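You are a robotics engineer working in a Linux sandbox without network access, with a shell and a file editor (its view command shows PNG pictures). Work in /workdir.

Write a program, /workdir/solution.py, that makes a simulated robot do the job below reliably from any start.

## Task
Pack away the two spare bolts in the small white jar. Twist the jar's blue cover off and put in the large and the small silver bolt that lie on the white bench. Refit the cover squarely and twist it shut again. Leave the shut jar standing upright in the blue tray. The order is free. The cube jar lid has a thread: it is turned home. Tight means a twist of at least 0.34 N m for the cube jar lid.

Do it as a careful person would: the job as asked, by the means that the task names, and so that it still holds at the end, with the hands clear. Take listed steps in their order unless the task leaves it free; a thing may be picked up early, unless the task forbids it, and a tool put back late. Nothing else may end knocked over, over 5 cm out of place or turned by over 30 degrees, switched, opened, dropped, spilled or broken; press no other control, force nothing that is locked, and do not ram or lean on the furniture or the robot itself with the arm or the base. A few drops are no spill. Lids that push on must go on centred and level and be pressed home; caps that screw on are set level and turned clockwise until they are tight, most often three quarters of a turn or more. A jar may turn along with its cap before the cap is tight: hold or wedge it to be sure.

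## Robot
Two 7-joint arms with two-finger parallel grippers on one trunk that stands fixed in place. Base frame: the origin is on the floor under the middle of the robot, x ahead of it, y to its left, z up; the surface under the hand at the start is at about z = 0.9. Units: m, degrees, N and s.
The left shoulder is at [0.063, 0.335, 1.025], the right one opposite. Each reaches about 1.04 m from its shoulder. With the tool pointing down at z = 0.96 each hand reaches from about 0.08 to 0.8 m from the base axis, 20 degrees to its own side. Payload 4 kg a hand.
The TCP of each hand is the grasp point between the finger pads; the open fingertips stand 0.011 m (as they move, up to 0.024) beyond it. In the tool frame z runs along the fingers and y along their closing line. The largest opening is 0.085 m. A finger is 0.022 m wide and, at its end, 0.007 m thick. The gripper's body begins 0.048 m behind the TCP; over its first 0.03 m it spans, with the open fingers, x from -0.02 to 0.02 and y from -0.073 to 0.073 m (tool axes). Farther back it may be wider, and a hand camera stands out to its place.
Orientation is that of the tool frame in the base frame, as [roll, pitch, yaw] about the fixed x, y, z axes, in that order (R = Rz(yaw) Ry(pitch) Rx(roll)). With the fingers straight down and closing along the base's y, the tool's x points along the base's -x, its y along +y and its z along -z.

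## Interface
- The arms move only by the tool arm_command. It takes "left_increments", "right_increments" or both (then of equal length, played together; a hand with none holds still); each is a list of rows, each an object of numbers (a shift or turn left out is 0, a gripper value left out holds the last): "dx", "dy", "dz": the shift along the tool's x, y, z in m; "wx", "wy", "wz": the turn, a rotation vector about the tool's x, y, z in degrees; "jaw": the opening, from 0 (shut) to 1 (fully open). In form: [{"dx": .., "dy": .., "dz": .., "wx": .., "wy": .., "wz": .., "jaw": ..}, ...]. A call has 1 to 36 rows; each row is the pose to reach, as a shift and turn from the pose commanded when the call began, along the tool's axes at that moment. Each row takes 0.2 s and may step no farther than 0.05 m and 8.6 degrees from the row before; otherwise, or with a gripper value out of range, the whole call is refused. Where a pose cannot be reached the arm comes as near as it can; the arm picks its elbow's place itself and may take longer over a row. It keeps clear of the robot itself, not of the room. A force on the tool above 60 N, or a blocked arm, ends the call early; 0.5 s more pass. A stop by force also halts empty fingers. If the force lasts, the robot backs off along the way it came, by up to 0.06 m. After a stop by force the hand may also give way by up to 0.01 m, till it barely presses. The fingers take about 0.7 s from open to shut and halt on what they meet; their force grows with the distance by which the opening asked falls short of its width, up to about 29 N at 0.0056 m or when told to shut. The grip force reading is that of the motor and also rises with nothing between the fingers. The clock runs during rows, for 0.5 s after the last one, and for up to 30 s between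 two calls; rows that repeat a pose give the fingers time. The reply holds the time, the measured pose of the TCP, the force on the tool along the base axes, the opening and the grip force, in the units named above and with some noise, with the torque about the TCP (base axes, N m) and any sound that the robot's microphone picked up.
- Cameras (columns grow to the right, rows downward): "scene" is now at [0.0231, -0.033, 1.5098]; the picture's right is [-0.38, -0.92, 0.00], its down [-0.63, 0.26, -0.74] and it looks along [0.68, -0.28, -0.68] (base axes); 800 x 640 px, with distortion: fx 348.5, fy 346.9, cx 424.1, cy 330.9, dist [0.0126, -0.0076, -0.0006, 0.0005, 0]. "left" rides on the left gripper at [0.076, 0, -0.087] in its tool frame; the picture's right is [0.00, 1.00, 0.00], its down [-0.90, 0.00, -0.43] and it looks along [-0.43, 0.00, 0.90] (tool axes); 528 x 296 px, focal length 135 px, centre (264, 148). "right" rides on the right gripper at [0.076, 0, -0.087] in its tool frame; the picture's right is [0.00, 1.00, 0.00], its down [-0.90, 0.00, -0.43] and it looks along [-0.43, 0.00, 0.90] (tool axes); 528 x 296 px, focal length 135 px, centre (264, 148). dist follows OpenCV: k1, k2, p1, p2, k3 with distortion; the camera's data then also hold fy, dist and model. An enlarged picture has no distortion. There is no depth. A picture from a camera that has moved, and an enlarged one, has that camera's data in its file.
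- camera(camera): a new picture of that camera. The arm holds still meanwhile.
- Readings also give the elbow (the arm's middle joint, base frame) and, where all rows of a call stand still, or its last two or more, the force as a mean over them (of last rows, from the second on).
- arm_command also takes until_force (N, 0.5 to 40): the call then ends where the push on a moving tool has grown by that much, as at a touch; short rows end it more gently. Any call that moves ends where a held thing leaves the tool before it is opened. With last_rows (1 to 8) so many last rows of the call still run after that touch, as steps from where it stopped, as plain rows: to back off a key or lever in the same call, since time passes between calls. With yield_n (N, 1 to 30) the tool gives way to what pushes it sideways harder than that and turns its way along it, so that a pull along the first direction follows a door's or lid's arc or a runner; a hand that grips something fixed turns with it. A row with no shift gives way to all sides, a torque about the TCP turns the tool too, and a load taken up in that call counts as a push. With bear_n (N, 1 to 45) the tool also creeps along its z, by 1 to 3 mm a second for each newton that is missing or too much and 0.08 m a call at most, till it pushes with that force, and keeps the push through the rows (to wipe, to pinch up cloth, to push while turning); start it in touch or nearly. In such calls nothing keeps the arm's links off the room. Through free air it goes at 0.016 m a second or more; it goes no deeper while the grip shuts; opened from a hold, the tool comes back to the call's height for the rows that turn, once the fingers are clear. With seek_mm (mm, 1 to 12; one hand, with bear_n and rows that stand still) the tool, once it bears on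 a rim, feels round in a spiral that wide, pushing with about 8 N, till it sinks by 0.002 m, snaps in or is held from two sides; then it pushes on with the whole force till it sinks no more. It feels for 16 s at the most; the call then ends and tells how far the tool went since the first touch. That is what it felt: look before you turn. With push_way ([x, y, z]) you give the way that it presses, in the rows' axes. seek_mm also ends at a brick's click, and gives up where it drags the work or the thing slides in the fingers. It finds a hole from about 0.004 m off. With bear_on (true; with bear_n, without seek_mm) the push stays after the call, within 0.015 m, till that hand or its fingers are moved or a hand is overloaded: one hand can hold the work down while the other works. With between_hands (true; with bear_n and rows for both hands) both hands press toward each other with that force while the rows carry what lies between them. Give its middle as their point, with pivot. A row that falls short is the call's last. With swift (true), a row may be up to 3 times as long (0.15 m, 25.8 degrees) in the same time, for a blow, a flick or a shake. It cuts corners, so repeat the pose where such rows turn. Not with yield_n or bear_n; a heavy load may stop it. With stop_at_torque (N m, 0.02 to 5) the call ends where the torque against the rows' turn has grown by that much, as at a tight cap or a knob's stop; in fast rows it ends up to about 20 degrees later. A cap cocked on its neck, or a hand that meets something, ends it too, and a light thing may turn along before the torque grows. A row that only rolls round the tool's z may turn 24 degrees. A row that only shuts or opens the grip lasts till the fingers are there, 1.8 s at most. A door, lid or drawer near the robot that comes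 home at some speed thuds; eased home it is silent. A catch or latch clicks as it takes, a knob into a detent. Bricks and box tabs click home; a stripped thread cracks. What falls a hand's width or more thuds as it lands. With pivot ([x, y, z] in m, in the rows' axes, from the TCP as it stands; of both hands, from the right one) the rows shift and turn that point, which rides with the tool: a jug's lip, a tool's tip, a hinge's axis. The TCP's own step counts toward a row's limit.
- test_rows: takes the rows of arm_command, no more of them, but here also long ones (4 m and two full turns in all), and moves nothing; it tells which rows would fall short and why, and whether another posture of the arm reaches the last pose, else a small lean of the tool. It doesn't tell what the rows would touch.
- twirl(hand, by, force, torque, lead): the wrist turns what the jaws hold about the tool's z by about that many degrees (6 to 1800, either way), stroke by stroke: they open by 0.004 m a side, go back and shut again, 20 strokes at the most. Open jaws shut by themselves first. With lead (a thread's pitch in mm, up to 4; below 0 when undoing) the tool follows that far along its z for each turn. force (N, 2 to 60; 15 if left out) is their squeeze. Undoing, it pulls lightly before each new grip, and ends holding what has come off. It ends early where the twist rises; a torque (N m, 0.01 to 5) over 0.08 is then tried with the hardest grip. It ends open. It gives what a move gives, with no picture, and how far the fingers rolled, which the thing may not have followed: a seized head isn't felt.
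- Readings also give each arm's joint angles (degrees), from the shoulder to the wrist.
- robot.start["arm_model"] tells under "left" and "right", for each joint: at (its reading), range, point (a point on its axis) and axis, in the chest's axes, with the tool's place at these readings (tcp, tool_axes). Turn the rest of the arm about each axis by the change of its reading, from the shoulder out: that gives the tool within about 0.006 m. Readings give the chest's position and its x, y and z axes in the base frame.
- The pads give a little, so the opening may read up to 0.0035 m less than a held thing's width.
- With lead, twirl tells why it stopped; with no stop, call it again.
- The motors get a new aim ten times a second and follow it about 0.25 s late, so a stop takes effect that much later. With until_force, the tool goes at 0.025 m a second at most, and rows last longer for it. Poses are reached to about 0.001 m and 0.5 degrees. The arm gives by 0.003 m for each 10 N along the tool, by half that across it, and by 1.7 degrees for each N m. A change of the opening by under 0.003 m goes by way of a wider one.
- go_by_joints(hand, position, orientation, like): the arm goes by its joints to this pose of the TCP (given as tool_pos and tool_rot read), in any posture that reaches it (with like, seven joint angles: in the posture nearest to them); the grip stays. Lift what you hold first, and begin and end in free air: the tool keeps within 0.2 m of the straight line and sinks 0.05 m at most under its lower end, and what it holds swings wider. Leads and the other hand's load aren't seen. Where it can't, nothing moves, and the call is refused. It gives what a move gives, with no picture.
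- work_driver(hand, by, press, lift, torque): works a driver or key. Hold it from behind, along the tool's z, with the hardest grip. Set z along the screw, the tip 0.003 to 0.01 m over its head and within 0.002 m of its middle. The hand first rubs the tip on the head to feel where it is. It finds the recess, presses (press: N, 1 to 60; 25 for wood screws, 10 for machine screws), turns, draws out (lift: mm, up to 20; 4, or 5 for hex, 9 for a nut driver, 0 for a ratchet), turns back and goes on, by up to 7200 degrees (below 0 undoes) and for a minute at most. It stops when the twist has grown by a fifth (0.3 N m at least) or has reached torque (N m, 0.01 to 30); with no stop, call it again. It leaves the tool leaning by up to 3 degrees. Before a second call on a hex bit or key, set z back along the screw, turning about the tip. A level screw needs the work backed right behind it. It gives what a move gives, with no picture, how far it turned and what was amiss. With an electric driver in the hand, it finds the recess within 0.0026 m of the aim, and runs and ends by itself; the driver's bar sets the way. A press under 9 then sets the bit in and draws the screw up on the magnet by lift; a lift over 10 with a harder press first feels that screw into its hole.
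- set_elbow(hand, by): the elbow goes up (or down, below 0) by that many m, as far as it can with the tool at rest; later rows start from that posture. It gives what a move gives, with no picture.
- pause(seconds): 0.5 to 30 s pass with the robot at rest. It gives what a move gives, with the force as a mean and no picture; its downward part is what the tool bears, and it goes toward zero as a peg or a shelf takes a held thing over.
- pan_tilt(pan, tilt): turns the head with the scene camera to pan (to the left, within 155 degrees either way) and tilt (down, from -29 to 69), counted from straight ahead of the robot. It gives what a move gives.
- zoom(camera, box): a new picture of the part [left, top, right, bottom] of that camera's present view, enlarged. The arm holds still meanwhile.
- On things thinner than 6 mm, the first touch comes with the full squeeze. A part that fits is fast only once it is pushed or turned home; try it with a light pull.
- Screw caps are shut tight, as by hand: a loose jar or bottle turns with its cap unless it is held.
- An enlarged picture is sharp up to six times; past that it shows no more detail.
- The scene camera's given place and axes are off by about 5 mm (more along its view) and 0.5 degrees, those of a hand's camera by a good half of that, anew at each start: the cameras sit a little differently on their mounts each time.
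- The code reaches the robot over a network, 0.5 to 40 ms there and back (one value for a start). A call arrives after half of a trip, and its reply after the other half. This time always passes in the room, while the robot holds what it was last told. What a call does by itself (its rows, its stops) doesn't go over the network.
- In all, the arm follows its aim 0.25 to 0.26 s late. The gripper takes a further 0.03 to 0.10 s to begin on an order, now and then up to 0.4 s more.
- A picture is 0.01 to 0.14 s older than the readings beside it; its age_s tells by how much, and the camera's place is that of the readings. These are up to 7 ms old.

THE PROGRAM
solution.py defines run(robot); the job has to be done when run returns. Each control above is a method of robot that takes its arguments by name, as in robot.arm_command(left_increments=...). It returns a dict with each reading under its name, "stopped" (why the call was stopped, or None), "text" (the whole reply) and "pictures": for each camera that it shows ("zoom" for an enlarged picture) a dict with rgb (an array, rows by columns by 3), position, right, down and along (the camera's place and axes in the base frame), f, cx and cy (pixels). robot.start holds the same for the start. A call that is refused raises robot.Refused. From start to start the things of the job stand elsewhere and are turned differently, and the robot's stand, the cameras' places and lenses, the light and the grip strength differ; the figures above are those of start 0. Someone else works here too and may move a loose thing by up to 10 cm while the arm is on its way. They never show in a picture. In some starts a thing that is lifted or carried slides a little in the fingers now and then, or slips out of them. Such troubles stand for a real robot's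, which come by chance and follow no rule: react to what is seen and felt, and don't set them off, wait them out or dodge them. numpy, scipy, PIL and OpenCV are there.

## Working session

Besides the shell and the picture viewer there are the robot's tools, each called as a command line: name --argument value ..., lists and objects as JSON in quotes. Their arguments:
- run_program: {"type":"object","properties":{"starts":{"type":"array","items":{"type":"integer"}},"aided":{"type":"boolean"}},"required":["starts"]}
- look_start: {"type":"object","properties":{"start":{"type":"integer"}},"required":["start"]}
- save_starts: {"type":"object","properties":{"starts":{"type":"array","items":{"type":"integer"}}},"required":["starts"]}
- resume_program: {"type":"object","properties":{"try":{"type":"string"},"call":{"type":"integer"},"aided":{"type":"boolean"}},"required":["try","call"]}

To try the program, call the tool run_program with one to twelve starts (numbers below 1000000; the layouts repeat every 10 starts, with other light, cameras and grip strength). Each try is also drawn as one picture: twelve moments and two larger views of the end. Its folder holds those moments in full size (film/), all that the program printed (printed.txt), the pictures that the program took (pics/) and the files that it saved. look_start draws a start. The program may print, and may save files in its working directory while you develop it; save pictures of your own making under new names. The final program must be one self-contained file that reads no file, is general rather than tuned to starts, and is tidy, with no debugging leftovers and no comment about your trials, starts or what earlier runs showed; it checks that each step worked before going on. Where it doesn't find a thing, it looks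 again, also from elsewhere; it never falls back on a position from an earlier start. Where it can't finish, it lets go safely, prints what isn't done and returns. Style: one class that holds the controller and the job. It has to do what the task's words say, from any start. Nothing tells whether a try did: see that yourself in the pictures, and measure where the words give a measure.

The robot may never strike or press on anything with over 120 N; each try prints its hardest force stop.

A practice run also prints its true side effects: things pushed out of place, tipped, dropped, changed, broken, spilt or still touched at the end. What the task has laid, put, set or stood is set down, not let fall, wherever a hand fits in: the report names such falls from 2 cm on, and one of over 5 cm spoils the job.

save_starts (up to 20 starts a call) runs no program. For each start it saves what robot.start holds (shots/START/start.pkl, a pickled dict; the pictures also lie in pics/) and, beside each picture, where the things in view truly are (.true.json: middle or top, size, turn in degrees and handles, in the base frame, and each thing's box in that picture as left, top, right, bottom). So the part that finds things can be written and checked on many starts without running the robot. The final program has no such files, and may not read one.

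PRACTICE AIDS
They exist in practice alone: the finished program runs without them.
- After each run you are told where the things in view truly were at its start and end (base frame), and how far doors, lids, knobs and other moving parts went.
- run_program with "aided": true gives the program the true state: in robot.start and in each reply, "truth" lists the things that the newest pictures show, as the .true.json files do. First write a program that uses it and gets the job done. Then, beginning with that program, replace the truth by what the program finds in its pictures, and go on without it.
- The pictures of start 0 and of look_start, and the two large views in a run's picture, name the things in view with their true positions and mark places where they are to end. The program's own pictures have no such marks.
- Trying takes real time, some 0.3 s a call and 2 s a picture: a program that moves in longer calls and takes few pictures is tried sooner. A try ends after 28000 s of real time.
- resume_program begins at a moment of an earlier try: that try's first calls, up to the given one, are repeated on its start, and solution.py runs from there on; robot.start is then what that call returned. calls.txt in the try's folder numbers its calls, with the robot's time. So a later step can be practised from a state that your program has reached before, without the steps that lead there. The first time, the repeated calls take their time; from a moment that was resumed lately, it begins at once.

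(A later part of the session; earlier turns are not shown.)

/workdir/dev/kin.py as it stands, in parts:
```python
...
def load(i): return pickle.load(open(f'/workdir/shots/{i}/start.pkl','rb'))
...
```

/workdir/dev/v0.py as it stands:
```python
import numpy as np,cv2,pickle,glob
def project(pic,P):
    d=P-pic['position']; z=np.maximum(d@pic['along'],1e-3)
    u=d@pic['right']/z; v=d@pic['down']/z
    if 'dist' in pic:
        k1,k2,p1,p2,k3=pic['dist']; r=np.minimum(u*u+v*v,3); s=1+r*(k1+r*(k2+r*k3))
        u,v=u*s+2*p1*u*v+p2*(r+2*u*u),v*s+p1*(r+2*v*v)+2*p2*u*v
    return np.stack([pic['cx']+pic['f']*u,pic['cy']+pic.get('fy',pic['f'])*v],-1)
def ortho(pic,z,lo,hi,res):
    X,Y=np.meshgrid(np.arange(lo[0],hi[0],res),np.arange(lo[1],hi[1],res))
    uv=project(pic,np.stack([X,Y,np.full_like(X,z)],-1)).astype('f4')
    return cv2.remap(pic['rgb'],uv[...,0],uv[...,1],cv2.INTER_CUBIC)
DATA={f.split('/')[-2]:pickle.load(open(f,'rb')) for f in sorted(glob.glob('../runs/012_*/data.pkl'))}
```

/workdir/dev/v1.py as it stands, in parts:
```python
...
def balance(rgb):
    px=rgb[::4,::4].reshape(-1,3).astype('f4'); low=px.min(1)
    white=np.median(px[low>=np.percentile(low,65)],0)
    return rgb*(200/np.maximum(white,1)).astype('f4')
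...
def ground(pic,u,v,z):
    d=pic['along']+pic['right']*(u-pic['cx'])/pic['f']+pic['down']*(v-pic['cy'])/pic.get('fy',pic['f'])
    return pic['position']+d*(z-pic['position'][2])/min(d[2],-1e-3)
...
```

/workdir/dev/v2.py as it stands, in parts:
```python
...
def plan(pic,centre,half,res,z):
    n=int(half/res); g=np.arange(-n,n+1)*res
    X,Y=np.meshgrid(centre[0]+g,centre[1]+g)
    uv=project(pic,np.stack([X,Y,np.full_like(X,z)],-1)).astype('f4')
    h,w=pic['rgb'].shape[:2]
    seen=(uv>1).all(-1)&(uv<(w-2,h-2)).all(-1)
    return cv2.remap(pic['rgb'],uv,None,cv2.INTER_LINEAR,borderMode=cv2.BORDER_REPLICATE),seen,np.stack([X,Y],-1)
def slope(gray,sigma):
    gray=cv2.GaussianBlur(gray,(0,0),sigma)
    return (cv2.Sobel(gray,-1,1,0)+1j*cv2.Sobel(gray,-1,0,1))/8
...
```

```bash
cd /workdir/dev; cat > v6.py <<'E'
from v2 import plan,slope,DATA,project,np,cv2,time,ring
from v1 import ground
def specks(pic,centre,half,dbg=False):
    res=0.001
    rgb,seen,xy=plan(pic,centre,half,res,0.905)
    rgb=cv2.GaussianBlur(rgb,(0,0),0.8)
    gray=rgb.mean(2)
    back=cv2.morphologyEx(cv2.medianBlur(np.clip(gray,0,255).astype('u1'),9),cv2.MORPH_CLOSE,cv2.getStructuringElement(cv2.MORPH_ELLIPSE,(31,31))).astype('f4')+1
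    dark=1-gray/back
    tint=(rgb.max(2)-rgb.min(2))/back
    mask=((dark>0.17)|(tint>0.17))&(back>110)&seen
    mask=cv2.morphologyEx(mask.astype('u1'),cv2.MORPH_CLOSE,np.ones((4,4),'u1'))
    mask=cv2.morphologyEx(mask,cv2.MORPH_OPEN,np.ones((4,4),'u1'))
    n,lab,st,cen=cv2.connectedComponentsWithStats(mask); out=[]
    for i in range(1,n):
        if not 40<st[i,4]<1200: continue
        m=lab==i; dims=sorted(cv2.minAreaRect(np.argwhere(m).astype('f4'))[1])
        if dims[1]>55: continue
        rim=(cv2.dilate(m.astype('u1'),np.ones((21,21),'u1'))>cv2.dilate(m.astype('u1'),np.ones((7,7),'u1')))&seen
        clean=((gray[rim]>0.8*np.median(back[m]))&(tint[rim]<0.15)).mean()
        out.append(dict(xy=xy[m].mean(0),area=st[i,4],dims=np.array(dims),dark=dark[m].mean(),tint=np.percentile(tint[m],90),clean=clean,back=back[m].mean()))
    return (out,rgb,mask) if dbg else out
if __name__=='__main__':
  pos=[];neg=[]
  for k,d in DATA.items():
    T=d[-1]['truth']
    for e in d:
        if e['tag'] in ('tile','overjar','blue tray'):
            pic=e['pic']
            c=ground(pic,pic['rgb'].shape[1]/2,pic['rgb'].shape[0]/2,0.9)
            for o in specks(pic,c,0.35 if e['tag']=='tile' else 0.15):
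                n=min(T,key=lambda n:np.linalg.norm(T[n]['centre'][:2]-o['xy'])); dd=np.linalg.norm(T[n]['centre'][:2]-o['xy'])
                s='%s %s %s %.0f xy%s a%d %s dark %.2f tint %.2f clean %.2f back %d'%(k[9:],e['tag'],n,dd*1e3,o['xy'],o['area'],o['dims'].round(),o['dark'],o['tint'],o['clean'],o['back'])
                if 'bolt' in n and dd<0.025: pos.append(s)
                elif o['tint']<0.16 and o['clean']>0.5 and o['dims'][1]>14 and o['xy'][0]<0.8: neg.append(s)
  print(*pos,sep='\n'); print('NEG',len(neg)); print(*neg[:60],sep='\n')
E
time python3 v6.py
```

```text
10 tile small bolt 3 xy[ 0.4  -0.14] a356 [14. 32.] dark 0.27 tint 0.04 clean 1.00 back 194
10 overjar large bolt 5 xy[0.54 0.11] a533 [18. 36.] dark 0.29 tint 0.04 clean 0.81 back 175
11 tile small bolt 9 xy[0.39 0.07] a283 [12. 27.] dark 0.22 tint 0.05 clean 0.75 back 187
11 tile large bolt 9 xy[0.42 0.27] a612 [19. 41.] dark 0.32 tint 0.02 clean 1.00 back 186
11 tile small bolt 9 xy[0.39 0.07] a283 [13. 27.] dark 0.23 tint 0.04 clean 0.78 back 172
11 overjar small bolt 11 xy[0.39 0.07] a83 [ 8. 10.] dark 0.27 tint 0.02 clean 1.00 back 187
12 tile large bolt 6 xy[0.67 0.26] a699 [26. 36.] dark 0.35 tint 0.04 clean 1.00 back 189
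12 tile small bolt 4 xy[0.43 0.02] a359 [15. 28.] dark 0.30 tint 0.04 clean 0.95 back 191
12 tile large bolt 16 xy[0.67 0.25] a98 [ 6. 15.] dark 0.36 tint 0.04 clean 1.00 back 178
12 overjar small bolt 7 xy[0.44 0.02] a359 [15. 30.] dark 0.30 tint 0.04 clean 0.94 back 198
12 overjar large bolt 11 xy[0.67 0.25] a79 [ 6. 15.] dark 0.37 tint 0.02 clean 1.00 back 185
13 tile large bolt 5 xy[0.46 0.27] a656 [19. 42.] dark 0.33 tint 0.03 clean 1.00 back 180
13 tile small bolt 8 xy[ 0.46 -0.06] a371 [16. 28.] dark 0.33 tint 0.04 clean 1.00 back 192
13 overjar small bolt 8 xy[ 0.46 -0.06] a363 [15. 29.] dark 0.30 tint 0.02 clean 1.00 back 199
15 tile small bolt 6 xy[ 0.5  -0.04] a370 [15. 31.] dark 0.31 tint 0.03 clean 1.00 back 192
15 tile large bolt 4 xy[ 0.35 -0.  ] a496 [16. 37.] dark 0.28 tint 0.02 clean 1.00 back 179
15 overjar small bolt 5 xy[ 0.51 -0.04] a263 [13. 25.] dark 0.26 tint 0.03 clean 1.00 back 207
15 overjar large bolt 4 xy[ 0.35 -0.  ] a522 [17. 35.] dark 0.32 tint 0.03 clean 0.98 back 183
16 tile large bolt 9 xy[0.44 0.31] a582 [21. 35.] dark 0.33 tint 0.04 clean 0.86 back 172
16 tile small bolt 6 xy[ 0.54 -0.17] a326 [12. 32.] dark 0.26 tint 0.03 clean 1.00 back 194
16 tile small bolt 6 xy[ 0.54 -0.17] a333 [13. 31.] dark 0.26 tint 0.04 clean 1.00 back 194
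17 tile large bolt 9 xy[0.4  0.12] a606 [20. 39.] dark 0.34 tint 0.04 clean 1.00 back 185
17 tile large bolt 10 xy[0.4  0.12] a594 [20. 38.] dark 0.35 tint 0.04 clean 1.00 back 169
17 overjar small bolt 5 xy[0.62 0.02] a302 [14. 29.] dark 0.23 tint 0.03 clean 1.00 back 189
18 tile small bolt 9 xy[0.47 0.12] a365 [13. 32.] dark 0.30 tint 0.04 clean 1.00 back 173
18 tile large bolt 6 xy[0.51 0.15] a576 [17. 41.] dark 0.30 tint 0.03 clean 1.00 back 181
18 tile small bolt 9 xy[0.47 0.12] a372 [14. 31.] dark 0.30 tint 0.03 clean 1.00 back 164
18 tile large bolt 6 xy[0.51 0.15] a563 [17. 40.] dark 0.31 tint 0.03 clean 1.00 back 170
18 overjar small bolt 3 xy[0.46 0.12] a291 [13. 26.] dark 0.22 tint 0.04 clean 1.00 back 167
18 overjar large bolt 2 xy[0.5  0.15] a495 [17. 33.] dark 0.30 tint 0.03 clean 1.00 back 174
19 tile large bolt 15 xy[0.4  0.26] a577 [18. 38.] dark 0.31 tint 0.03 clean 1.00 back 182
19 tile small bolt 14 xy[ 0.4  -0.04] a356 [16. 27.] dark 0.37 tint 0.02 clean 1.00 back 197
19 overjar small bolt 13 xy[ 0.42 -0.04] a155 [11. 16.] dark 0.28 tint 0.02 clean 1.00 back 198
4 tile large bolt 13 xy[0.66 0.21] a689 [27. 32.] dark 0.41 tint 0.03 clean 1.00 back 196
4 tile small bolt 15 xy[ 0.63 -0.14] a438 [24. 34.] dark 0.37 tint 0.15 clean 0.82 back 189
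4 tile large bolt 13 xy[0.66 0.21] a698 [25. 35.] dark 0.41 tint 0.03 clean 1.00 back 177
4 tile small bolt 14 xy[ 0.63 -0.14] a426 [21. 39.] dark 0.37 tint 0.10 clean 0.83 back 190
4 blue tray small bolt 15 xy[ 0.64 -0.14] a42 [4. 8.] dark 0.35 tint 0.04 clean 0.95 back 184
NEG 87
10 tile catch tray 66 xy[ 0.73 -0.26] a387 [14. 32.] dark 0.29 tint 0.04 clean 0.76 back 113
10 tile blue cube 33 xy[ 0.73 -0.05] a108 [ 9. 15.] dark 0.12 tint 0.01 clean 0.82 back 150
10 tile usb stick 104 xy[0.76 0.08] a119 [ 7. 18.] dark 0.60 tint 0.06 clean 0.97 back 159
10 tile belt conveyor 111 xy[ 0.73 -0.59] a197 [16. 17.] dark 0.42 tint 0.08 clean 0.75 back 129
10 tile motor plug 127 xy[ 0.7  -0.52] a576 [23. 48.] dark 0.50 tint 0.07 clean 0.71 back 117
10 tile catch tray 66 xy[ 0.73 -0.26] a449 [13. 35.] dark 0.28 tint 0.04 clean 0.79 back 114
10 blue tray blue tray 117 xy[ 0.55 -0.42] a263 [16. 23.] dark 0.47 tint 0.02 clean 0.75 back 204
10 blue tray catch tray 61 xy[ 0.66 -0.33] a590 [11. 52.] dark 0.43 tint 0.05 clean 0.83 back 138
10 blue tray blue tray 115 xy[ 0.4 -0.3] a244 [16. 24.] dark 0.42 tint 0.02 clean 0.72 back 180
11 tile cube jar 20 xy[0.51 0.07] a243 [12. 27.] dark 0.26 tint 0.02 clean 1.00 back 128
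11 tile catch tray 58 xy[ 0.78 -0.32] a332 [16. 21.] dark 0.34 tint 0.02 clean 0.77 back 113
11 tile green cube 34 xy[ 0.72 -0.24] a240 [13. 21.] dark 0.26 tint 0.02 clean 0.87 back 111
11 tile catch tray 273 xy[ 0.76 -0.65] a593 [13. 50.] dark 0.49 tint 0.07 clean 0.87 back 120
11 tile catch tray 231 xy[ 0.75 -0.6 ] a102 [ 8. 15.] dark 0.39 tint 0.11 clean 0.56 back 115
11 tile catch tray 211 xy[ 0.76 -0.58] a507 [22. 39.] dark 0.49 tint 0.05 clean 0.77 back 113
11 tile catch tray 19 xy[ 0.75 -0.37] a407 [ 9. 47.] dark 0.27 tint 0.07 clean 0.72 back 118
11 tile catch tray 58 xy[ 0.78 -0.32] a291 [16. 18.] dark 0.33 tint 0.03 clean 0.75 back 112
11 tile green cube 34 xy[ 0.72 -0.24] a278 [13. 23.] dark 0.27 tint 0.02 clean 0.88 back 111
11 blue tray green cube 111 xy[ 0.68 -0.3 ] a195 [12. 21.] dark 0.46 tint 0.03 clean 0.76 back 190
11 blue tray blue tray 120 xy[ 0.5  -0.21] a193 [13. 22.] dark 0.41 tint 0.01 clean 0.71 back 195
12 tile large bolt 313 xy[0.39 0.39] a207 [14. 21.] dark 0.30 tint 0.03 clean 0.80 back 116
12 tile catch tray 40 xy[ 0.78 -0.31] a415 [ 9. 47.] dark 0.24 tint 0.07 clean 0.75 back 118
12 tile hex key 43 xy[0.79 0.25] a765 [30. 50.] dark 0.55 tint 0.01 clean 1.00 back 185
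12 tile motor plug 176 xy[ 0.79 -0.58] a638 [13. 54.] dark 0.49 tint 0.06 clean 0.85 back 125
12 tile catch tray 40 xy[ 0.78 -0.31] a389 [ 9. 44.] dark 0.23 tint 0.06 clean 0.76 back 117
12 tile green cube 43 xy[ 0.76 -0.18] a572 [16. 38.] dark 0.27 tint 0.02 clean 1.00 back 129
12 blue tray blue tray 120 xy[ 0.64 -0.45] a224 [15. 23.] dark 0.46 tint 0.01 clean 0.72 back 200
12 blue tray blue tray 122 xy[ 0.52 -0.3 ] a180 [11. 22.] dark 0.40 tint 0.01 clean 0.74 back 188
13 tile catch tray 55 xy[ 0.67 -0.35] a1010 [35. 42.] dark 0.29 tint 0.04 clean 0.67 back 124
13 tile catch tray 73 xy[ 0.72 -0.3 ] a491 [16. 33.] dark 0.31 tint 0.02 clean 0.75 back 113
13 tile belt conveyor 116 xy[ 0.72 -0.64] a229 [17. 19.] dark 0.42 tint 0.10 clean 0.75 back 128
13 tile catch tray 189 xy[ 0.7  -0.56] a608 [22. 51.] dark 0.49 tint 0.05 clean 0.73 back 116
13 tile catch tray 192 xy[ 0.68 -0.56] a230 [ 8. 34.] dark 0.38 tint 0.07 clean 0.71 back 111
13 tile catch tray 73 xy[ 0.72 -0.3 ] a473 [15. 34.] dark 0.32 tint 0.02 clean 0.74 back 113
13 blue tray blue tray 130 xy[ 0.31 -0.44] a162 [12. 20.] dark 0.34 tint 0.02 clean 0.71 back 142
15 tile cube jar 29 xy[0.44 0.06] a753 [26. 53.] dark 0.28 tint 0.02 clean 1.00 back 129
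15 tile fibreboard offcut 29 xy[0.76 0.04] a109 [ 6. 19.] dark 0.26 tint 0.12 clean 0.95 back 205
15 tile catch tray 74 xy[ 0.71 -0.3 ] a594 [16. 42.] dark 0.32 tint 0.02 clean 0.73 back 115
15 tile cube jar 28 xy[0.44 0.05] a754 [26. 54.] dark 0.28 tint 0.03 clean 1.00 back 117
15 tile belt conveyor 122 xy[ 0.72 -0.63] a185 [15. 17.] dark 0.43 tint 0.11 clean 0.76 back 127
15 tile catch tray 187 xy[ 0.69 -0.56] a515 [20. 45.] dark 0.49 tint 0.05 clean 0.75 back 113
15 tile catch tray 74 xy[ 0.71 -0.3 ] a615 [16. 43.] dark 0.32 tint 0.02 clean 0.73 back 116
15 blue tray blue tray 120 xy[ 0.39 -0.22] a212 [13. 22.] dark 0.43 tint 0.01 clean 0.75 back 180
15 blue tray small bolt 26 xy[ 0.51 -0.07] a190 [13. 23.] dark 0.45 tint 0.02 clean 0.70 back 152
16 tile cube jar 25 xy[0.55 0.05] a712 [24. 52.] dark 0.27 tint 0.02 clean 1.00 back 130
16 tile blue tray 111 xy[ 0.41 -0.24] a764 [16. 47.] dark 0.17 tint 0.02 clean 0.98 back 141
16 tile catch tray 29 xy[ 0.79 -0.37] a620 [22. 53.] dark 0.27 tint 0.06 clean 0.63 back 123
16 blue tray blue tray 131 xy[ 0.55 -0.42] a231 [13. 24.] dark 0.45 tint 0.02 clean 0.75 back 189
17 tile cube jar 36 xy[0.49 0.02] a456 [16. 39.] dark 0.27 tint 0.02 clean 1.00 back 131
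17 tile green cube 121 xy[ 0.73 -0.39] a178 [14. 16.] dark 0.24 tint 0.07 clean 0.58 back 120
17 tile green cube 82 xy[ 0.76 -0.35] a643 [18. 40.] dark 0.33 tint 0.04 clean 0.71 back 115
17 tile blue cube 63 xy[ 0.75 -0.15] a237 [ 5. 49.] dark 0.19 tint 0.01 clean 0.87 back 142
17 tile marker pen 17 xy[0.68 0.28] a309 [17. 23.] dark 0.40 tint 0.01 clean 0.62 back 143
17 tile green cube 411 xy[ 0.74 -0.68] a550 [13. 49.] dark 0.49 tint 0.06 clean 0.87 back 118
17 tile green cube 420 xy[ 0.77 -0.69] a191 [15. 17.] dark 0.39 tint 0.09 clean 0.76 back 127
17 tile green cube 343 xy[ 0.74 -0.62] a656 [24. 50.] dark 0.48 tint 0.06 clean 0.73 back 113
17 tile green cube 136 xy[ 0.73 -0.41] a468 [11. 52.] dark 0.28 tint 0.07 clean 0.70 back 122
17 tile green cube 82 xy[ 0.76 -0.35] a665 [18. 41.] dark 0.33 tint 0.04 clean 0.71 back 116
17 tile usb stick 63 xy[ 0.74 -0.15] a145 [ 4. 29.] dark 0.19 tint 0.01 clean 0.87 back 140
17 tile blue cube 48 xy[ 0.77 -0.15] a110 [ 4. 24.] dark 0.18 tint 0.01 clean 0.90 back 145
real	0m13.907s
user	0m11.645s
sys	0m2.241s
```

```bash
cd /workdir/dev; cat > v7.py <<'E'
from v2 import *
import pickle
log=pickle.load(open('../runs/011_start3/log.pkl','rb'))
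def mouth(pic,centre,half,res,radius=0.0285,z=0.975):
    rgb,seen,xy=plan(pic,centre,half+0.035,res,z)
    g=slope(np.log(rgb.mean(2)+25),0.8)*seen
    g=g/np.sqrt(np.abs(g)**2+0.02**2)
    n=int(0.035/res); a=np.arange(-n,n+1); q=a[None,:]+1j*a[:,None]
    w=np.exp(-0.5*((np.abs(q)-radius/res)/0.6)**2); t=q/np.maximum(np.abs(q),1)*w/w.sum()
    s=cv2.matchTemplate(np.dstack([g.real,g.imag]).astype('f4'),np.dstack([t.real,t.imag]).astype('f4'),cv2.TM_CCORR)
    _,m,_,(u,v)=cv2.minMaxLoc(s); cv2.circle(s,(u,v),int(0.012/res),-1,-1)
    return m,xy[v+n,u+n],s.max()
for i,(name,kw,out) in enumerate(log):
    for c,pic in out.get('pictures',{}).items():
        pic['rgb']=balance(pic['rgb'])
        if c=='zoom' or c=='scene':
            scene=kw['camera']=='scene'
            rs=[mouth(pic,[0.47,0.05],0.3 if scene else 0.08,0.001 if scene else 0.0005,r) for r in (0.027,0.0275,0.028,0.0285,0.029,0.0295)]
            b=max(rs,key=lambda r:r[0])
            print(i,c,kw['camera'],pic['position'],np.array([r[0] for r in rs]),(b[1]-[0.47,0.05])*1e3,'2nd %.2f'%b[2])
for k,d in list(DATA.items())[:4]:
    for e in d[:4]: print(k,e['tag'],mouth(e['pic'],[0.5,0],0.45,0.001))
E
python3 v7.py
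```

```text
11 zoom right [ 0.61 -0.24  1.09] [0. 0. 0. 0. 0. 0.] [-80. -80.] 2nd 0.00
15 zoom right [ 0.43 -0.13  1.12] [0.05 0.05 0.05 0.05 0.05 0.05] [-19.  -79.5] 2nd 0.03
18 zoom right [ 0.43 -0.14  1.05] [0. 0. 0. 0. 0. 0.] [-80. -80.] 2nd 0.00
22 zoom right [ 0.43 -0.14  1.01] [0. 0. 0. 0. 0. 0.] [-80. -80.] 2nd 0.00
29 zoom right [ 0.43 -0.14  1.11] [0.26 0.25 0.24 0.24 0.25 0.23] [-27.  -52.5] 2nd 0.24
32 zoom right [ 0.44 -0.02  1.11] [0.52 0.54 0.58 0.59 0.64 0.7 ] [-3.5 -3. ] 2nd 0.39
37 zoom right [ 0.44 -0.02  1.05] [0.48 0.5  0.48 0.49 0.48 0.53] [-3.5 -3. ] 2nd 0.36
43 zoom right [0.47 0.05 1.1 ] [0.69 0.65 0.63 0.65 0.76 0.8 ] [-3.5 -3.5] 2nd 0.47
47 zoom left [0.53 0.28 1.12] [0. 0. 0. 0. 0. 0.] [-80. -80.] 2nd 0.00
50 zoom left [0.53 0.28 1.05] [0. 0. 0. 0. 0. 0.] [-80. -80.] 2nd 0.00
54 zoom left [0.53 0.28 1.01] [0. 0. 0. 0. 0. 0.] [-80. -80.] 2nd 0.00
61 zoom left [0.53 0.29 1.11] [0. 0. 0. 0. 0. 0.] [-80. -80.] 2nd 0.00
64 zoom left [0.54 0.07 1.11] [0.6  0.63 0.69 0.72 0.73 0.7 ] [-1.   1.5] 2nd 0.44
69 zoom left [0.54 0.07 1.05] [0.51 0.58 0.58 0.63 0.62 0.56] [0.5 2.5] 2nd 0.35
75 zoom left [0.47 0.05 1.1 ] [0.77 0.86 0.97 0.97 0.88 0.65] [-1.  1.] 2nd 0.47
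78 scene scene [0.02 0.   1.5 ] [0.94 0.97 0.98 0.98 0.98 0.98] [2. 5.] 2nd 0.63
79 zoom scene [0.02 0.   1.5 ] [0.78 0.87 0.95 0.98 0.99 0.99] [1. 4.] 2nd 0.53
012_start10 base (0.6737097501754761, array([0.42, 0.09]), np.float32(0.61760813))
012_start10 tile (0.6175186634063721, array([0.42, 0.09]), np.float32(0.5059978))
012_start10 tile (0.6474289894104004, array([0.42, 0.09]), np.float32(0.54702127))
012_start10 tile (0.5450995564460754, array([ 0.6 , -0.43]), np.float32(0.46787712))
012_start11 base (0.6239421963691711, array([0.47, 0.04]), np.float32(0.6159615))
012_start11 tile (0.5316023230552673, array([0.63, 0.26]), np.float32(0.47085673))
012_start11 tile (0.5982581973075867, array([ 0.66, -0.11]), np.float32(0.58817977))
012_start11 tile (0.5929141044616699, array([ 0.66, -0.21]), np.float32(0.51524013))
012_start12 base (0.6332337260246277, array([0.95, 0.17]), np.float32(0.6174059))
012_start12 tile (0.553927481174469, array([0.27, 0.33]), np.float32(0.51691234))
012_start12 tile (0.5787340402603149, array([ 0.69, -0.06]), np.float32(0.5013659))
012_start12 tile (0.5056347250938416, array([ 0.6 , -0.31]), np.float32(0.49606088))
012_start13 base (0.6465444564819336, array([0.22, 0.33]), np.float32(0.6423145))
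012_start13 tile (0.5067365169525146, array([0.41, 0.05]), np.float32(0.4773683))
012_start13 tile (0.6266474723815918, array([0.41, 0.05]), np.float32(0.5751708))
012_start13 tile (0.5474742650985718, array([ 0.6, -0.2]), np.float32(0.5313738))
```

```bash
cd /workdir/dev; cat > v8.py <<'E'
from v2 import *
tiles=[]
for k,d in DATA.items():
    pic=d[0]['pic']; T=d[-1]['truth']
    rgb,seen,xy=plan(pic,[0.5,0],0.66,0.002,0.9)
    gray=rgb.mean(2); g=np.abs(slope(np.log(gray+25),0.7))
    plain=((g<0.035)&(gray>110)&(np.ptp(rgb,axis=2)<35)&seen).astype('u1')
    plain=cv2.morphologyEx(plain,cv2.MORPH_OPEN,np.ones((7,7),'u1'))
    n,lab=cv2.connectedComponents(plain,connectivity=4)
    big=1+np.argmax(np.bincount(lab.ravel(),(gray>170).ravel())[1:])
    im=np.clip(rgb,0,255).astype('u1'); im[lab==big]=im[lab==big]*[0.7,1,0.7]
    tiles.append(np.rot90(im[:,180:530],1)[:,::-1])
cv2.imwrite('/tmp/a.png',np.vstack([np.hstack(tiles[i:i+3]) for i in (0,3,6)])[...,::-1])
E
python3 v8.py
```

```text
(no output)
```

View /tmp/a.png

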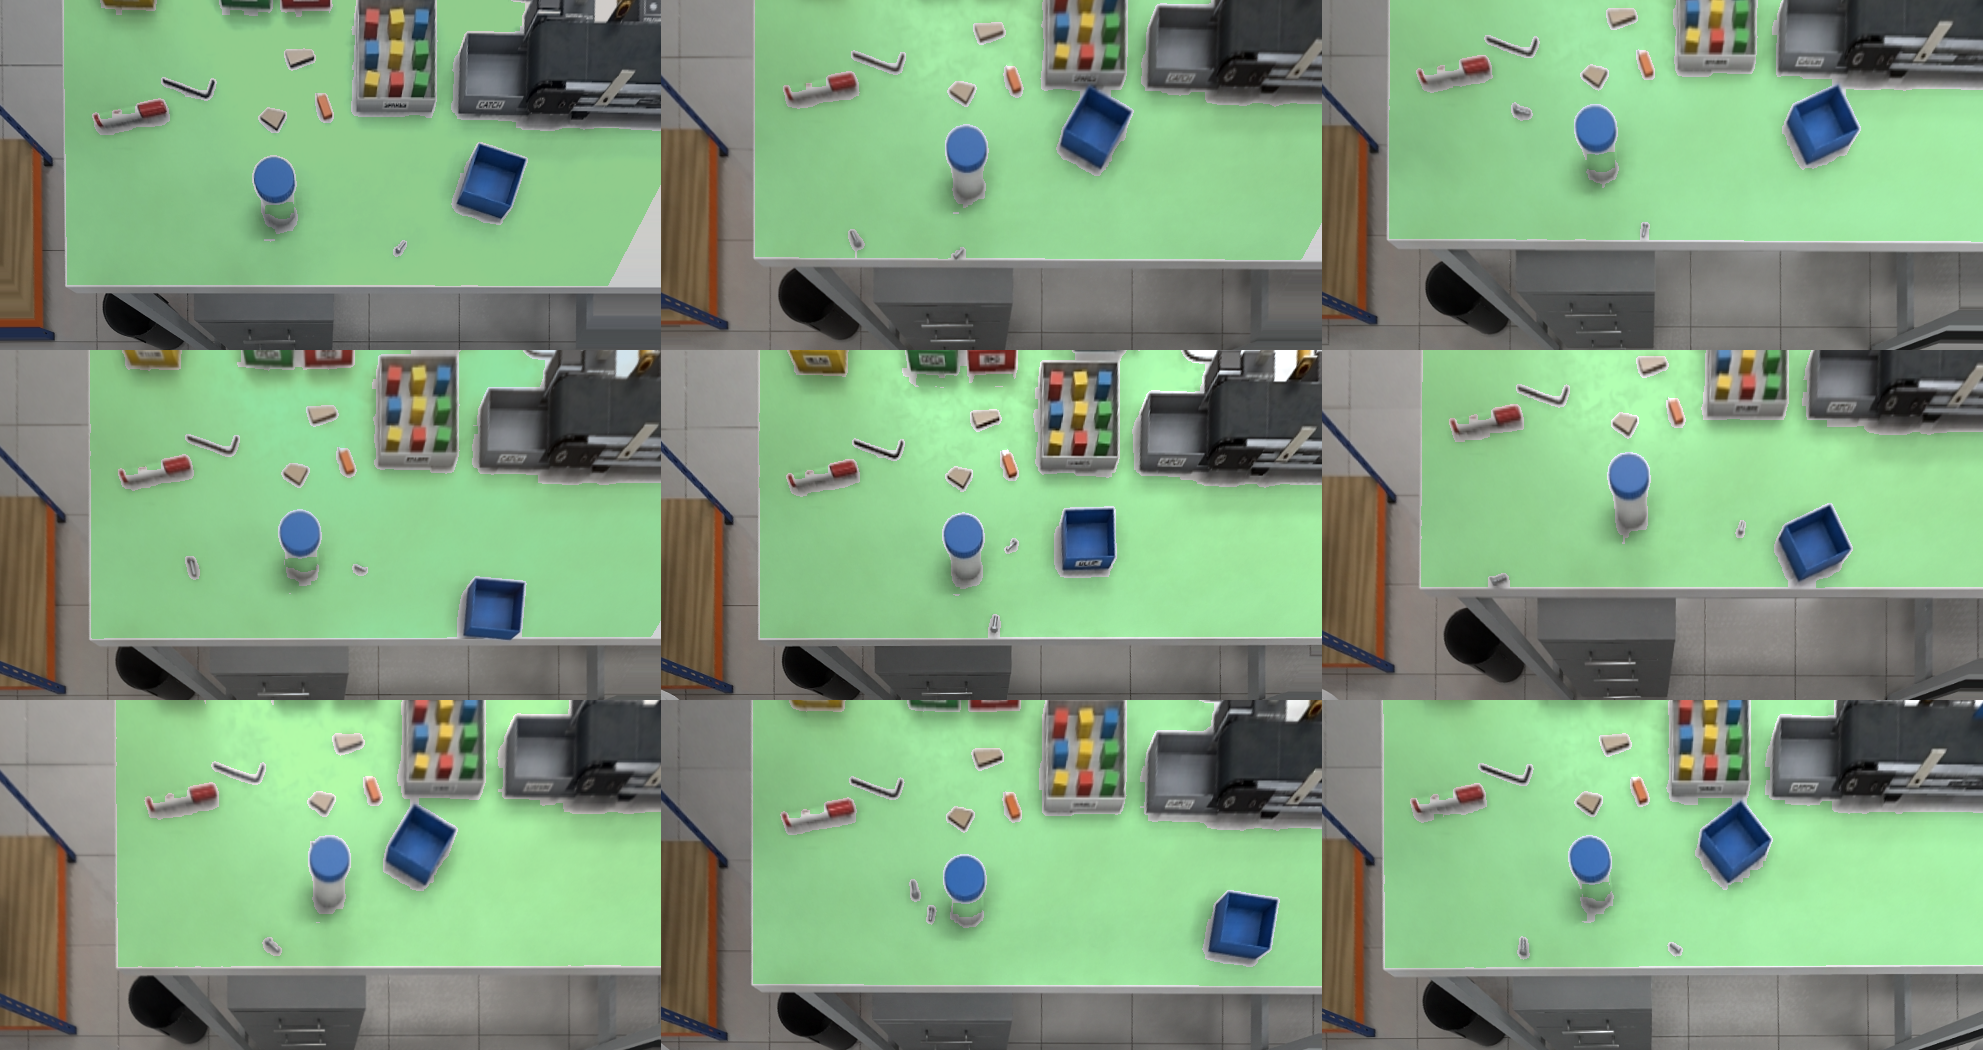

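```bash
cd /workdir/dev; cat > core.py <<'E'
"""Pack two bolts into a screw-top jar and stand the shut jar in the blue tray.

The head camera surveys the bench; the hand cameras measure each thing just before it is
touched. The left hand holds the jar from the side while the right hand turns the lid.
A step whose check fails raises RuntimeError: the hands then let go, the bench is surveyed
again and the job goes on from what is seen. Lengths are in m and angles in degrees.
An azimuth of the tool is the direction from its TCP toward its camera, seen from above.
"""
import cv2
import numpy as np
from scipy.optimize import least_squares
from scipy.spatial import cKDTree
from scipy.spatial.transform import Rotation

HANDS = ('left', 'right')
SHOULDER = {'left': np.array([0.063, 0.335, 1.025]), 'right': np.array([0.063, -0.335, 1.025])}
PARK = {'left': np.array([0.36, 0.55, 1.17]), 'right': np.array([0.36, -0.62, 1.17])}
CAMERA_OUT = 0.076          # from the TCP to the hand camera, across the tool
WRIST_BACK = 0.31           # from the TCP to the wrist, along the tool
WRIST_REACH = 0.72
EASY_REACH = 0.64           # level distance from a shoulder at which the tool can stay upright
FULL_JAW = 0.085

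BENCH = 0.9
JAR_RADIUS, MOUTH_RADIUS, JAR_TOP = 0.030, 0.0285, BENCH + 0.075
LID_RADIUS, LID_HEIGHT, LID_SHUT = 0.0345, 0.014, BENCH + 0.078
LID_LAID = BENCH + LID_HEIGHT
THREAD_TURN, THREAD_PITCH = 270, 0.004
TRAY_HALF, TRAY_HEIGHT, TRAY_FLOOR = 0.046, 0.032, 0.002
BOLT_AXIS = BENCH + 0.0055
# length, head length, head radius over the corners, shank radius
BOLT_SIZES = {'large': (0.0303, 0.0053, 0.0073, 0.0039), 'small': (0.024, 0.004, 0.0056, 0.0029)}

CLEAR = BENCH + 0.125       # TCP height at which the fingers pass over everything
LID_GRIP = 0.0045           # TCP above the top of a lid that is held by its rim
SNUG_TORQUE, TIGHT_TORQUE = 0.3, 0.7
WIDTHS = {'lid': (0.063, 0.073), 'jar': (0.054, 0.064), 'bolt': (0.003, 0.018)}


class JarPacker:
    """The controller and the job."""

    def __init__(self, robot):
        self.robot = robot
        self.now = dict(robot.start)
        self.aim = {hand: self.pose(hand) for hand in HANDS}
        self.mount = {}
        for hand in HANDS:
            point, axes = self.pose(hand)
            camera = robot.start['pictures'][hand]
            self.mount[hand] = dict(camera, position=axes.T @ (camera['position'] - point),
                                    **{k: axes.T @ camera[k] for k in ('right', 'down', 'along')})
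        self.camera_error = {}      # per hand, in the tool frame
        self.parked = set()
        self.load = {}              # per hand: (kind of thing, where it can be put back)
        self.clamping = False
        self.scene = self.clutter = None
        self.jar = self.lid = self.tray = None      # lid is None while it is on the jar
        self.bolts = []
        self.not_bolts = []
        self.packed = 0
        self.tight = False

    # ------------------------------------------------------------------ geometry

    @staticmethod
    def heading(azimuth):
        return np.array([np.cos(np.radians(azimuth)), np.sin(np.radians(azimuth))])

    @staticmethod
    def wrap(angle, period=360):
        return (angle + period / 2) % period - period / 2

    @staticmethod
    def distance(a, b):
        return np.linalg.norm(np.asarray(a)[..., :2] - np.asarray(b)[..., :2], axis=-1)

    @staticmethod
    def circle(radius, z=0.0, count=48):
        angle = np.arange(count) * 2 * np.pi / count
        return np.c_[radius * np.cos(angle), radius * np.sin(angle), np.full(count, z)]

    @staticmethod
    def bearing(hand, point):
        """Azimuth of a point as seen from a shoulder."""
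        x, y = np.asarray(point)[:2] - SHOULDER[hand][:2]
        return np.degrees(np.arctan2(y, x))

    def nearer_hand(self, *points):
        return min(HANDS, key=lambda hand: self.distance(points, SHOULDER[hand]).max())

    def tool_axes(self, azimuth, pitch=90):
        """Tool frame that points `pitch` below level."""
        out, up = np.r_[self.heading(azimuth), 0], np.array([0, 0, 1.0])
        sin, cos = np.sin(np.radians(pitch)), np.cos(np.radians(pitch))
        x, z = out * sin + up * cos, out * cos - up * sin
        return np.c_[x, np.cross(z, x), z]

    def downward(self, hand, point, azimuth):
        """Tool frame that points down, leaning outward only as far as the reach demands."""
        hinge = np.r_[self.heading(self.bearing(hand, point) - 90), 0]
        for lean in range(0, 41, 2):
            axes = Rotation.from_rotvec(hinge * lean, degrees=True).as_matrix() @ self.tool_axes(azimuth)
            if np.linalg.norm(point - WRIST_BACK * axes[:, 2] - SHOULDER[hand]) <= WRIST_REACH:
                return axes
        raise RuntimeError('a thing lies out of reach')

    # ------------------------------------------------------------------ arms

    def call(self, name, **arguments):
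        reply = getattr(self.robot, name)(**arguments)
        self.now.update(reply)
        return reply

    def pose(self, hand):
        turn = Rotation.from_euler('xyz', self.now[hand + '_tool_rot'], degrees=True)
        return np.array(self.now[hand + '_tool_pos'], float), turn.as_matrix()

    def azimuth(self, hand):
        x, y, _ = self.aim[hand][1][:, 0]
        return np.degrees(np.arctan2(y, x))

    def holds(self, hand, kind):
        low, high = WIDTHS[kind]
        return low < self.now[hand + '_grip_width'] < high

    def play(self, hand, point, axes, shares, **guard):
        """Go the given shares of the straight way to a pose; tell whether the call was stopped."""
        start, frame = self.aim[hand]
        way = np.r_[frame.T @ (point - start), Rotation.from_matrix(frame.T @ axes).as_rotvec(degrees=True)]
        rows = [dict(zip(('dx', 'dy', 'dz', 'wx', 'wy', 'wz'), (way * share).tolist())) for share in shares]
        stopped = self.call('arm_command', **{hand + '_increments': rows}, **guard).get('stopped')
        self.aim[hand] = (point, axes)
        reached, turned = self.pose(hand)
        if stopped or 'bear_n' in guard or np.linalg.norm(reached - point) > 0.004:
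            give = turned.T @ self.now[hand + '_contact_force'] * (0.00015, 0.00015, 0.0003)
            twist = Rotation.from_rotvec(-1.7 * np.array(self.now[hand + '_torque']), degrees=True)
            self.aim[hand] = (reached - turned @ give, twist.as_matrix() @ turned)
        if hand in self.load and not self.holds(hand, self.load[hand][0]):
            raise RuntimeError(f'the {self.load.pop(hand)[0]} slipped out of the fingers')
        if stopped and not guard:
            raise RuntimeError(f'the {hand} arm was stopped: {stopped}')
        return bool(stopped)

    def move(self, hand, point, axes=None, step=0.035, turn=8.0, **guard):
        """Straight move with a soft start and end."""
        start, frame = self.aim[hand]
        point, axes = np.array(point, float), frame if axes is None else axes
        angle = np.degrees(Rotation.from_matrix(frame.T @ axes).magnitude())
        count = int(max(np.linalg.norm(point - start) / step, angle / turn))
        speeds = np.r_[0.4, np.ones(min(count, 32)), 0.5, 0.15]
        return self.play(hand, point, axes, np.cumsum(speeds) / speeds.sum(), **guard)

    def rise(self, hand, z, **guard):
        return self.move(hand, np.r_[self.aim[hand][0][:2], z], step=0.02, **guard)

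    def lower(self, hand, z, beyond=0.0, axes=None):
        """Feel straight down to height z, and `beyond` it; return the height of a touch or None."""
        start, frame = self.aim[hand]
        depth = start[2] - z + beyond
        if depth < 0.0005:
            return None
        slow = min(depth, beyond + 0.006)
        quick = np.linspace(0, depth - slow, min(int((depth - slow) / 0.005) + 2, 22))
        steps = np.r_[quick[1:], np.linspace(depth - slow, depth, min(int(slow / 0.0015) + 2, 14))[1:]]
        target = np.r_[start[:2], z - beyond]
        if self.play(hand, target, frame if axes is None else axes, steps / depth, until_force=3.0):
            return self.pose(hand)[0][2]
        return None

    def swing(self, hand, point, axes, like):
        """Move by the joints, which also puts the elbow back in a good place."""
        angles = Rotation.from_matrix(axes).as_euler('xyz', degrees=True)
        reply = self.call('go_by_joints', hand=hand, position=point.tolist(), orientation=angles.tolist(),
                          like=[float(angle) for angle in like])
        self.aim[hand] = self.pose(hand)
        self.parked.discard(hand)
        if reply.get('stopped'):
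            raise RuntimeError(f'the {hand} arm was stopped: {reply["stopped"]}')

    def swing_upright(self, hand, point, azimuth):
        side = 1 if hand == 'right' else -1
        bearing = self.bearing(hand, point)
        like = (side * bearing, 15, 0, 75, 0, 90, side * self.wrap(azimuth - bearing))
        self.swing(hand, point, self.tool_axes(azimuth), like)

    def aloft(self, hand, point):
        """A place high over a point, near enough to the shoulder for any turn of the wrist."""
        reach = np.clip(self.distance(point, SHOULDER[hand]), 0.33, 0.58)
        return np.r_[SHOULDER[hand][:2] + reach * self.heading(self.bearing(hand, point)), BENCH + 0.21]

    def hover(self, hand, xy, azimuth, z=CLEAR):
        """Bring the tool over a place through free air, with the other arm out of the way."""
        point = np.r_[xy[:2], z]
        if hand in self.parked:
            self.park(HANDS[hand == 'left'])
            self.swing_upright(hand, self.aloft(hand, point), azimuth)
        here = self.aim[hand][0]
        if here[2] < min(z, CLEAR) - 0.002:
            self.rise(hand, min(z, CLEAR))
        before = self.wrap(self.azimuth(hand) - self.bearing(hand, here))
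        after = self.wrap(azimuth - self.bearing(hand, point))
        if abs(after - before) > 120:
            half = (self.aim[hand][0] + point) / 2
            self.move(hand, half, self.downward(hand, half, self.bearing(hand, half) + (before + after) / 2))
        self.move(hand, point, self.downward(hand, point, azimuth))

    def park(self, hand):
        """Take an empty hand up and out of the head camera's view."""
        if hand in self.parked:
            return
        if self.aim[hand][0][2] < CLEAR - 0.002:
            self.rise(hand, CLEAR)
        high = self.aloft(hand, self.aim[hand][0])
        if self.aim[hand][0][2] < high[2] - 0.01:
            self.move(hand, high)
        azimuth = self.bearing(hand, PARK[hand]) + (60 if hand == 'right' else -60)
        self.swing_upright(hand, PARK[hand], azimuth)
        self.parked.add(hand)

    def jaws(self, hand, opening):
        self.load.pop(hand, None)
        self.call('arm_command', **{hand + '_increments': [{'jaw': min(opening / FULL_JAW, 1.0)}]})

    def grip(self, hand, kind):
        self.jaws(hand, 0.0)
        if not self.holds(hand, kind):
            raise RuntimeError(f'the fingers missed the {kind}')

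    def take(self, hand, kind):
        """Grip a thing that is to be carried; every move then checks that it is still held."""
        self.grip(hand, kind)
        self.load[hand] = (kind, self.aim[hand])

    def let_go(self):
        """Put back what is carried, open the hands and park them."""
        for hand, (_, (point, axes)) in list(self.load.items()):
            try:
                self.rise(hand, max(self.aim[hand][0][2], CLEAR))
                self.move(hand, np.r_[point[:2], self.aim[hand][0][2]], axes)
                self.lower(hand, point[2], beyond=0.004)
            except RuntimeError as trouble:
                print('While putting a thing back:', trouble)
        for hand in reversed(HANDS):
            width = self.now[hand + '_grip_width']
            if hand == 'left' and self.clamping:
                self.unclamp()
            elif hand not in self.parked:
                self.jaws(hand, width + 0.012)
                self.rise(hand, max(self.aim[hand][0][2], CLEAR))
        for hand in HANDS:
            self.park(hand)

    # ------------------------------------------------------------------ pictures

    @staticmethod
    def project(picture, points):
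        ray = points - picture['position']
        depth = np.maximum(ray @ picture['along'], 1e-3)
        u, v = ray @ picture['right'] / depth, ray @ picture['down'] / depth
        if 'dist' in picture:
            k1, k2, p1, p2, k3 = picture['dist']
            r = np.minimum(u * u + v * v, 3)
            gain = 1 + r * (k1 + r * (k2 + r * k3))
            u, v = (u * gain + 2 * p1 * u * v + p2 * (r + 2 * u * u),
                    v * gain + 2 * p2 * u * v + p1 * (r + 2 * v * v))
        return np.stack([picture['cx'] + picture['f'] * u,
                         picture['cy'] + picture.get('fy', picture['f']) * v], -1)

    @staticmethod
    def sighted(picture, point, z):
        """Where the line of sight through a point meets the level z."""
        eye = picture['position']
        return eye + (point - eye) * (z - eye[2]) / min(point[2] - eye[2], -1e-3)

    @staticmethod
    def balanced(picture):
        """The picture scaled so that the white bench is a neutral 200."""
        pixels = picture['rgb'][::4, ::4].reshape(-1, 3)
        pale = pixels.min(1)
        white = np.median(pixels[pale >= np.percentile(pale, 65)], 0)
        return dict(picture, rgb=picture['rgb'] * (200 / np.maximum(white, 1)).astype('f4'))

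    def look(self, camera, point, radius):
        """Enlarged picture of a level disc."""
        view, error = self.scene, np.zeros(3)
        if camera in HANDS:
            tcp, axes = self.pose(camera)
            mount = self.mount[camera]
            error = axes @ self.camera_error.get(camera, error)
            view = dict(mount, position=tcp + axes @ mount['position'] + error,
                        **{k: axes @ mount[k] for k in ('right', 'down', 'along')})
        size = np.array(view['rgb'].shape[1::-1])
        rim = np.clip(self.project(view, self.circle(radius) + point), 0, size)
        half = size / 2 * np.clip((np.ptp(rim, axis=0) / size).max(), 1 / 6, 0.95)
        middle = np.clip((rim.min(0) + rim.max(0)) / 2, half, size - half)
        box = [int(edge) for edge in np.r_[middle - half, middle + half]]
        picture = self.balanced(self.call('zoom', camera=camera, box=box)['pictures']['zoom'])
        return dict(picture, position=picture['position'] + error)

    def plan_view(self, picture, point, half, cell):
        """The picture laid on the level plane through a point: colours, seen cells, their places."""
        steps = np.arange(-int(half / cell), int(half / cell) + 1) * cell
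        places = np.stack(np.meshgrid(point[0] + steps, point[1] + steps), -1)
        pixels = self.project(picture, np.dstack([places, np.full(places.shape[:2], point[2])])).astype('f4')
        seen = ((pixels > 1) & (pixels < np.array(picture['rgb'].shape[1::-1]) - 2)).all(-1)
        rgb = cv2.remap(picture['rgb'], pixels, None, cv2.INTER_LINEAR, borderMode=cv2.BORDER_REPLICATE)
        return rgb, seen, places

    @staticmethod
    def slope(image, blur):
        """Gradient as complex numbers."""
        image = cv2.GaussianBlur(image, (0, 0), blur)
        return (cv2.Sobel(image, -1, 1, 0) + 1j * cv2.Sobel(image, -1, 0, 1)) / 8

    @staticmethod
    def blue(rgb):
        """Mask of blue things, with its border half way up the change of colour."""
        r, g, b = cv2.split(cv2.GaussianBlur(rgb, (0, 0), 0.7))
        tint = b - r
        sure = ((tint > 0.15 * (b + r) + 12) & (b > 1.12 * g)).astype('u1')
        near = np.ones((7, 7), 'u1')
        over_half = 2 * tint > cv2.dilate(tint, near) + cv2.erode(tint, near)
        return cv2.erode(sure, near[:5, :5]) | (cv2.dilate(sure, near[:3, :3]) & over_half)

    def fit_outline(self, picture, mask, border, model, guess):
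        """Fit a convex model's outline to a mask's border.

        The pose is x, y, z and, if the guess has one, the yaw in radians. Returns the share of
        the outline that lies on the border, and the pose.
        """
        def outline(pose):
            turn = Rotation.from_rotvec([0, 0, sum(pose[3:])]).as_matrix()
            pixels = self.project(picture, model @ turn.T + pose[:3])
            return pixels[cv2.convexHull(pixels.astype('f4'), returnPoints=False)[:, 0]]

        def outside(pose, pixels):
            corners = outline(pose)
            sides = np.roll(corners, -1, 0) - corners
            normals = sides[:, ::-1] * (1, -1) / np.maximum(np.linalg.norm(sides, axis=1), 1e-9)[:, None]
            return (pixels @ normals.T - (corners * normals).sum(1)).max(1) + 0.5

        pose = np.array(guess, float)
        mm = 0.001 * picture['f'] / ((pose[:3] - picture['position']) @ picture['along'])
        for gate in np.maximum(np.array([14, 6, 2.5]) * mm, 2.5):
            near = border[np.abs(outside(pose, border)) < gate]
            if len(near) < 20:
                return 0.0, pose
            pose = least_squares(outside, pose, args=(near[::1 + len(near) // 200],), loss='cauchy',
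                                 f_scale=gate / 4, x_scale=[0.001, 0.001, 0.003, 0.03][:len(pose)],
                                 max_nfev=15).x
        corners = np.clip(np.round(outline(pose)), -2000, 2000).astype('i4')
        area = cv2.fillConvexPoly(np.zeros_like(mask), corners, 1) > 0
        line = np.argwhere(cv2.polylines(np.zeros_like(mask), [corners], True, 1))[:, ::-1]
        if not len(line) or mask[area].mean() < 0.6:
            return 0.0, pose
        matched = cKDTree(border).query(line)[0] < max(1.6, 1.2 * mm)
        return matched.sum() / max(len(line), 0.85 * cv2.arcLength(corners, True)), pose

    def find_blue(self, picture, kind, top, guess=None):
        """Best fit of the lid or the tray whose top is near the given level: (score, pose)."""
        if kind == 'lid':
            radius, yaws = LID_RADIUS, [[]]
            model = np.vstack([self.circle(radius), self.circle(radius, -LID_HEIGHT)])
        else:
            radius, yaws = TRAY_HALF, [[0.0], [0.52], [1.05]]
            model = np.array([(x, y, z) for x in (-radius, radius) for y in (-radius, radius)
                              for z in (0, -TRAY_HEIGHT)])
        mask = self.blue(picture['rgb'])
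        contours = [c for c in cv2.findContours(mask, cv2.RETR_LIST, cv2.CHAIN_APPROX_NONE)[0] if len(c) > 30]
        seeds = [] if guess is None else [guess[:2]]
        solid = np.zeros_like(mask)
        for contour in contours:
            cv2.fillPoly(solid, [contour], 1)
        depth = cv2.distanceTransform(solid, cv2.DIST_L2, 5)
        for _ in range(6):
            _, size, _, (u, v) = cv2.minMaxLoc(depth)
            cv2.circle(depth, (u, v), int(1.3 * size), 0, -1)
            ray = (picture['along'] + picture['right'] * (u - picture['cx']) / picture['f']
                   + picture['down'] * (v - picture['cy']) / picture['f'])
            point = self.sighted(picture, picture['position'] + ray, top + model[:, 2].mean())
            if 0.5 < size * ((point - picture['position']) @ picture['along']) / picture['f'] / radius < 1.6:
                seeds.append(point[:2])
        fits = [(0.0, None)]
        if contours:
            border = np.vstack(contours)[:, 0].astype(float)
            for seed in seeds:
                fits += [self.fit_outline(picture, mask, border, model, np.r_[seed, top, yaw]) for yaw in yaws]
        slack = 0.1 * (picture['position'][2] - top)
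        return max((fit for fit in fits if not fit[0] or abs(fit[1][2] - top) < slack), key=lambda fit: fit[0])

    def find_mouth(self, picture, xy, half, cell):
        """Best match of the open jar's mouth, a dark disc in a pale rim: (score, place)."""
        reach = int(0.035 / cell)
        rgb, seen, places = self.plan_view(picture, np.r_[xy, JAR_TOP], half + 0.035, cell)
        edges = self.slope(np.log(rgb.mean(2) + 25), 0.8) * seen * (1 - cv2.dilate(self.blue(rgb), None))
        edges /= np.hypot(np.abs(edges), 0.02)
        field = np.dstack([edges.real, edges.imag]).astype('f4')
        steps = np.arange(-reach, reach + 1)
        spokes = steps + 1j * steps[:, None]
        matches = []
        for radius in MOUTH_RADIUS + np.array([-0.0007, 0, 0.0007]):
            weight = np.exp(-0.5 * ((np.abs(spokes) - radius / cell) / 0.6) ** 2)
            ring = spokes / np.maximum(np.abs(spokes), 1) * weight / weight.sum()
            scores = cv2.matchTemplate(field, np.dstack([ring.real, ring.imag]).astype('f4'), cv2.TM_CCORR)
            _, score, _, (u, v) = cv2.minMaxLoc(scores)
            matches.append((score, places[v + reach, u + reach]))
        return max(matches, key=lambda match: match[0])

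    def find_specks(self, picture, xy, half):
        """Grey spots of a bolt's size on the white bench: a list of (merit, place)."""
        rgb, seen, places = self.plan_view(picture, np.r_[xy, BOLT_AXIS], half, 0.001)
        rgb = cv2.GaussianBlur(rgb, (0, 0), 0.8)
        grey = rgb.mean(2)
        disc = cv2.getStructuringElement(cv2.MORPH_ELLIPSE, (31, 31))
        bench = 1.0 + cv2.morphologyEx(cv2.medianBlur(np.clip(grey, 0, 255).astype('u1'), 9), cv2.MORPH_CLOSE, disc)
        dark, tint = 1 - grey / bench, np.ptp(rgb, axis=2) / bench
        mask = (((dark > 0.17) | (tint > 0.17)) & (bench > 110) & seen).astype('u1')
        for operation in (cv2.MORPH_CLOSE, cv2.MORPH_OPEN):
            mask = cv2.morphologyEx(mask, operation, np.ones((4, 4), 'u1'))
        count, labels, stats, _ = cv2.connectedComponentsWithStats(mask)
        specks = []
        for label in range(1, count):
            if not 150 < stats[label, cv2.CC_STAT_AREA] < 950:
                continue
            spot = labels == label
            length = max(cv2.minAreaRect(np.argwhere(spot).astype('f4'))[1])
            away = cv2.distanceTransform((~spot).astype('u1'), cv2.DIST_L2, 3)
            around = (away > 3) & (away < 11)
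            level = np.median(bench[spot])
            alone = (seen & (grey > 0.8 * level) & (tint < 0.15))[around].mean()
            if (16 < length < 50 and level > 148 and alone > 0.6 and dark[spot].mean() < 0.46
                    and np.percentile(tint[spot], 85) < 0.14):
                specks.append((alone + min(level, 180) / 200, places[spot].mean(0)))
        return specks

    def bolt_pattern(self, size, azimuth, sight, cell):
        """Edge directions of a lying bolt's outline, with a band round it that should be bare."""
        length, head, head_radius, shank_radius = size
        reach, fine = int(0.026 / cell), 3
        shape = np.zeros((fine * (2 * reach + 1),) * 2, 'u1')
        along, across = self.heading(azimuth), self.heading(azimuth + 90)
        for section, ends in ((self.circle(head_radius, count=6), (0, head)),
                              (self.circle(shank_radius, count=16), (head, length))):
            flat = np.outer(section[:, 0], across) - np.outer(section[:, 1], sight[:2] / sight[2])
            corners = np.vstack([flat + (end - length / 2) * along for end in ends])
            cv2.fillConvexPoly(shape, cv2.convexHull(np.round((corners / cell + reach) * fine + 1).astype('i4')), 255)
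        shape = cv2.resize(shape, None, fx=1 / fine, fy=1 / fine, interpolation=cv2.INTER_AREA)
        edges = self.slope(shape.astype('f4'), 0.6) ** 2
        edges /= np.abs(edges).sum()
        away = cv2.distanceTransform((shape < 128).astype('u1'), cv2.DIST_L2, 3) * cell
        band = (away > 0.002) & (away < 0.006)
        return np.dstack([edges.real, edges.imag, -0.7 * band / band.sum()]).astype('f4')

    def find_bolt(self, picture, xy, half, azimuths):
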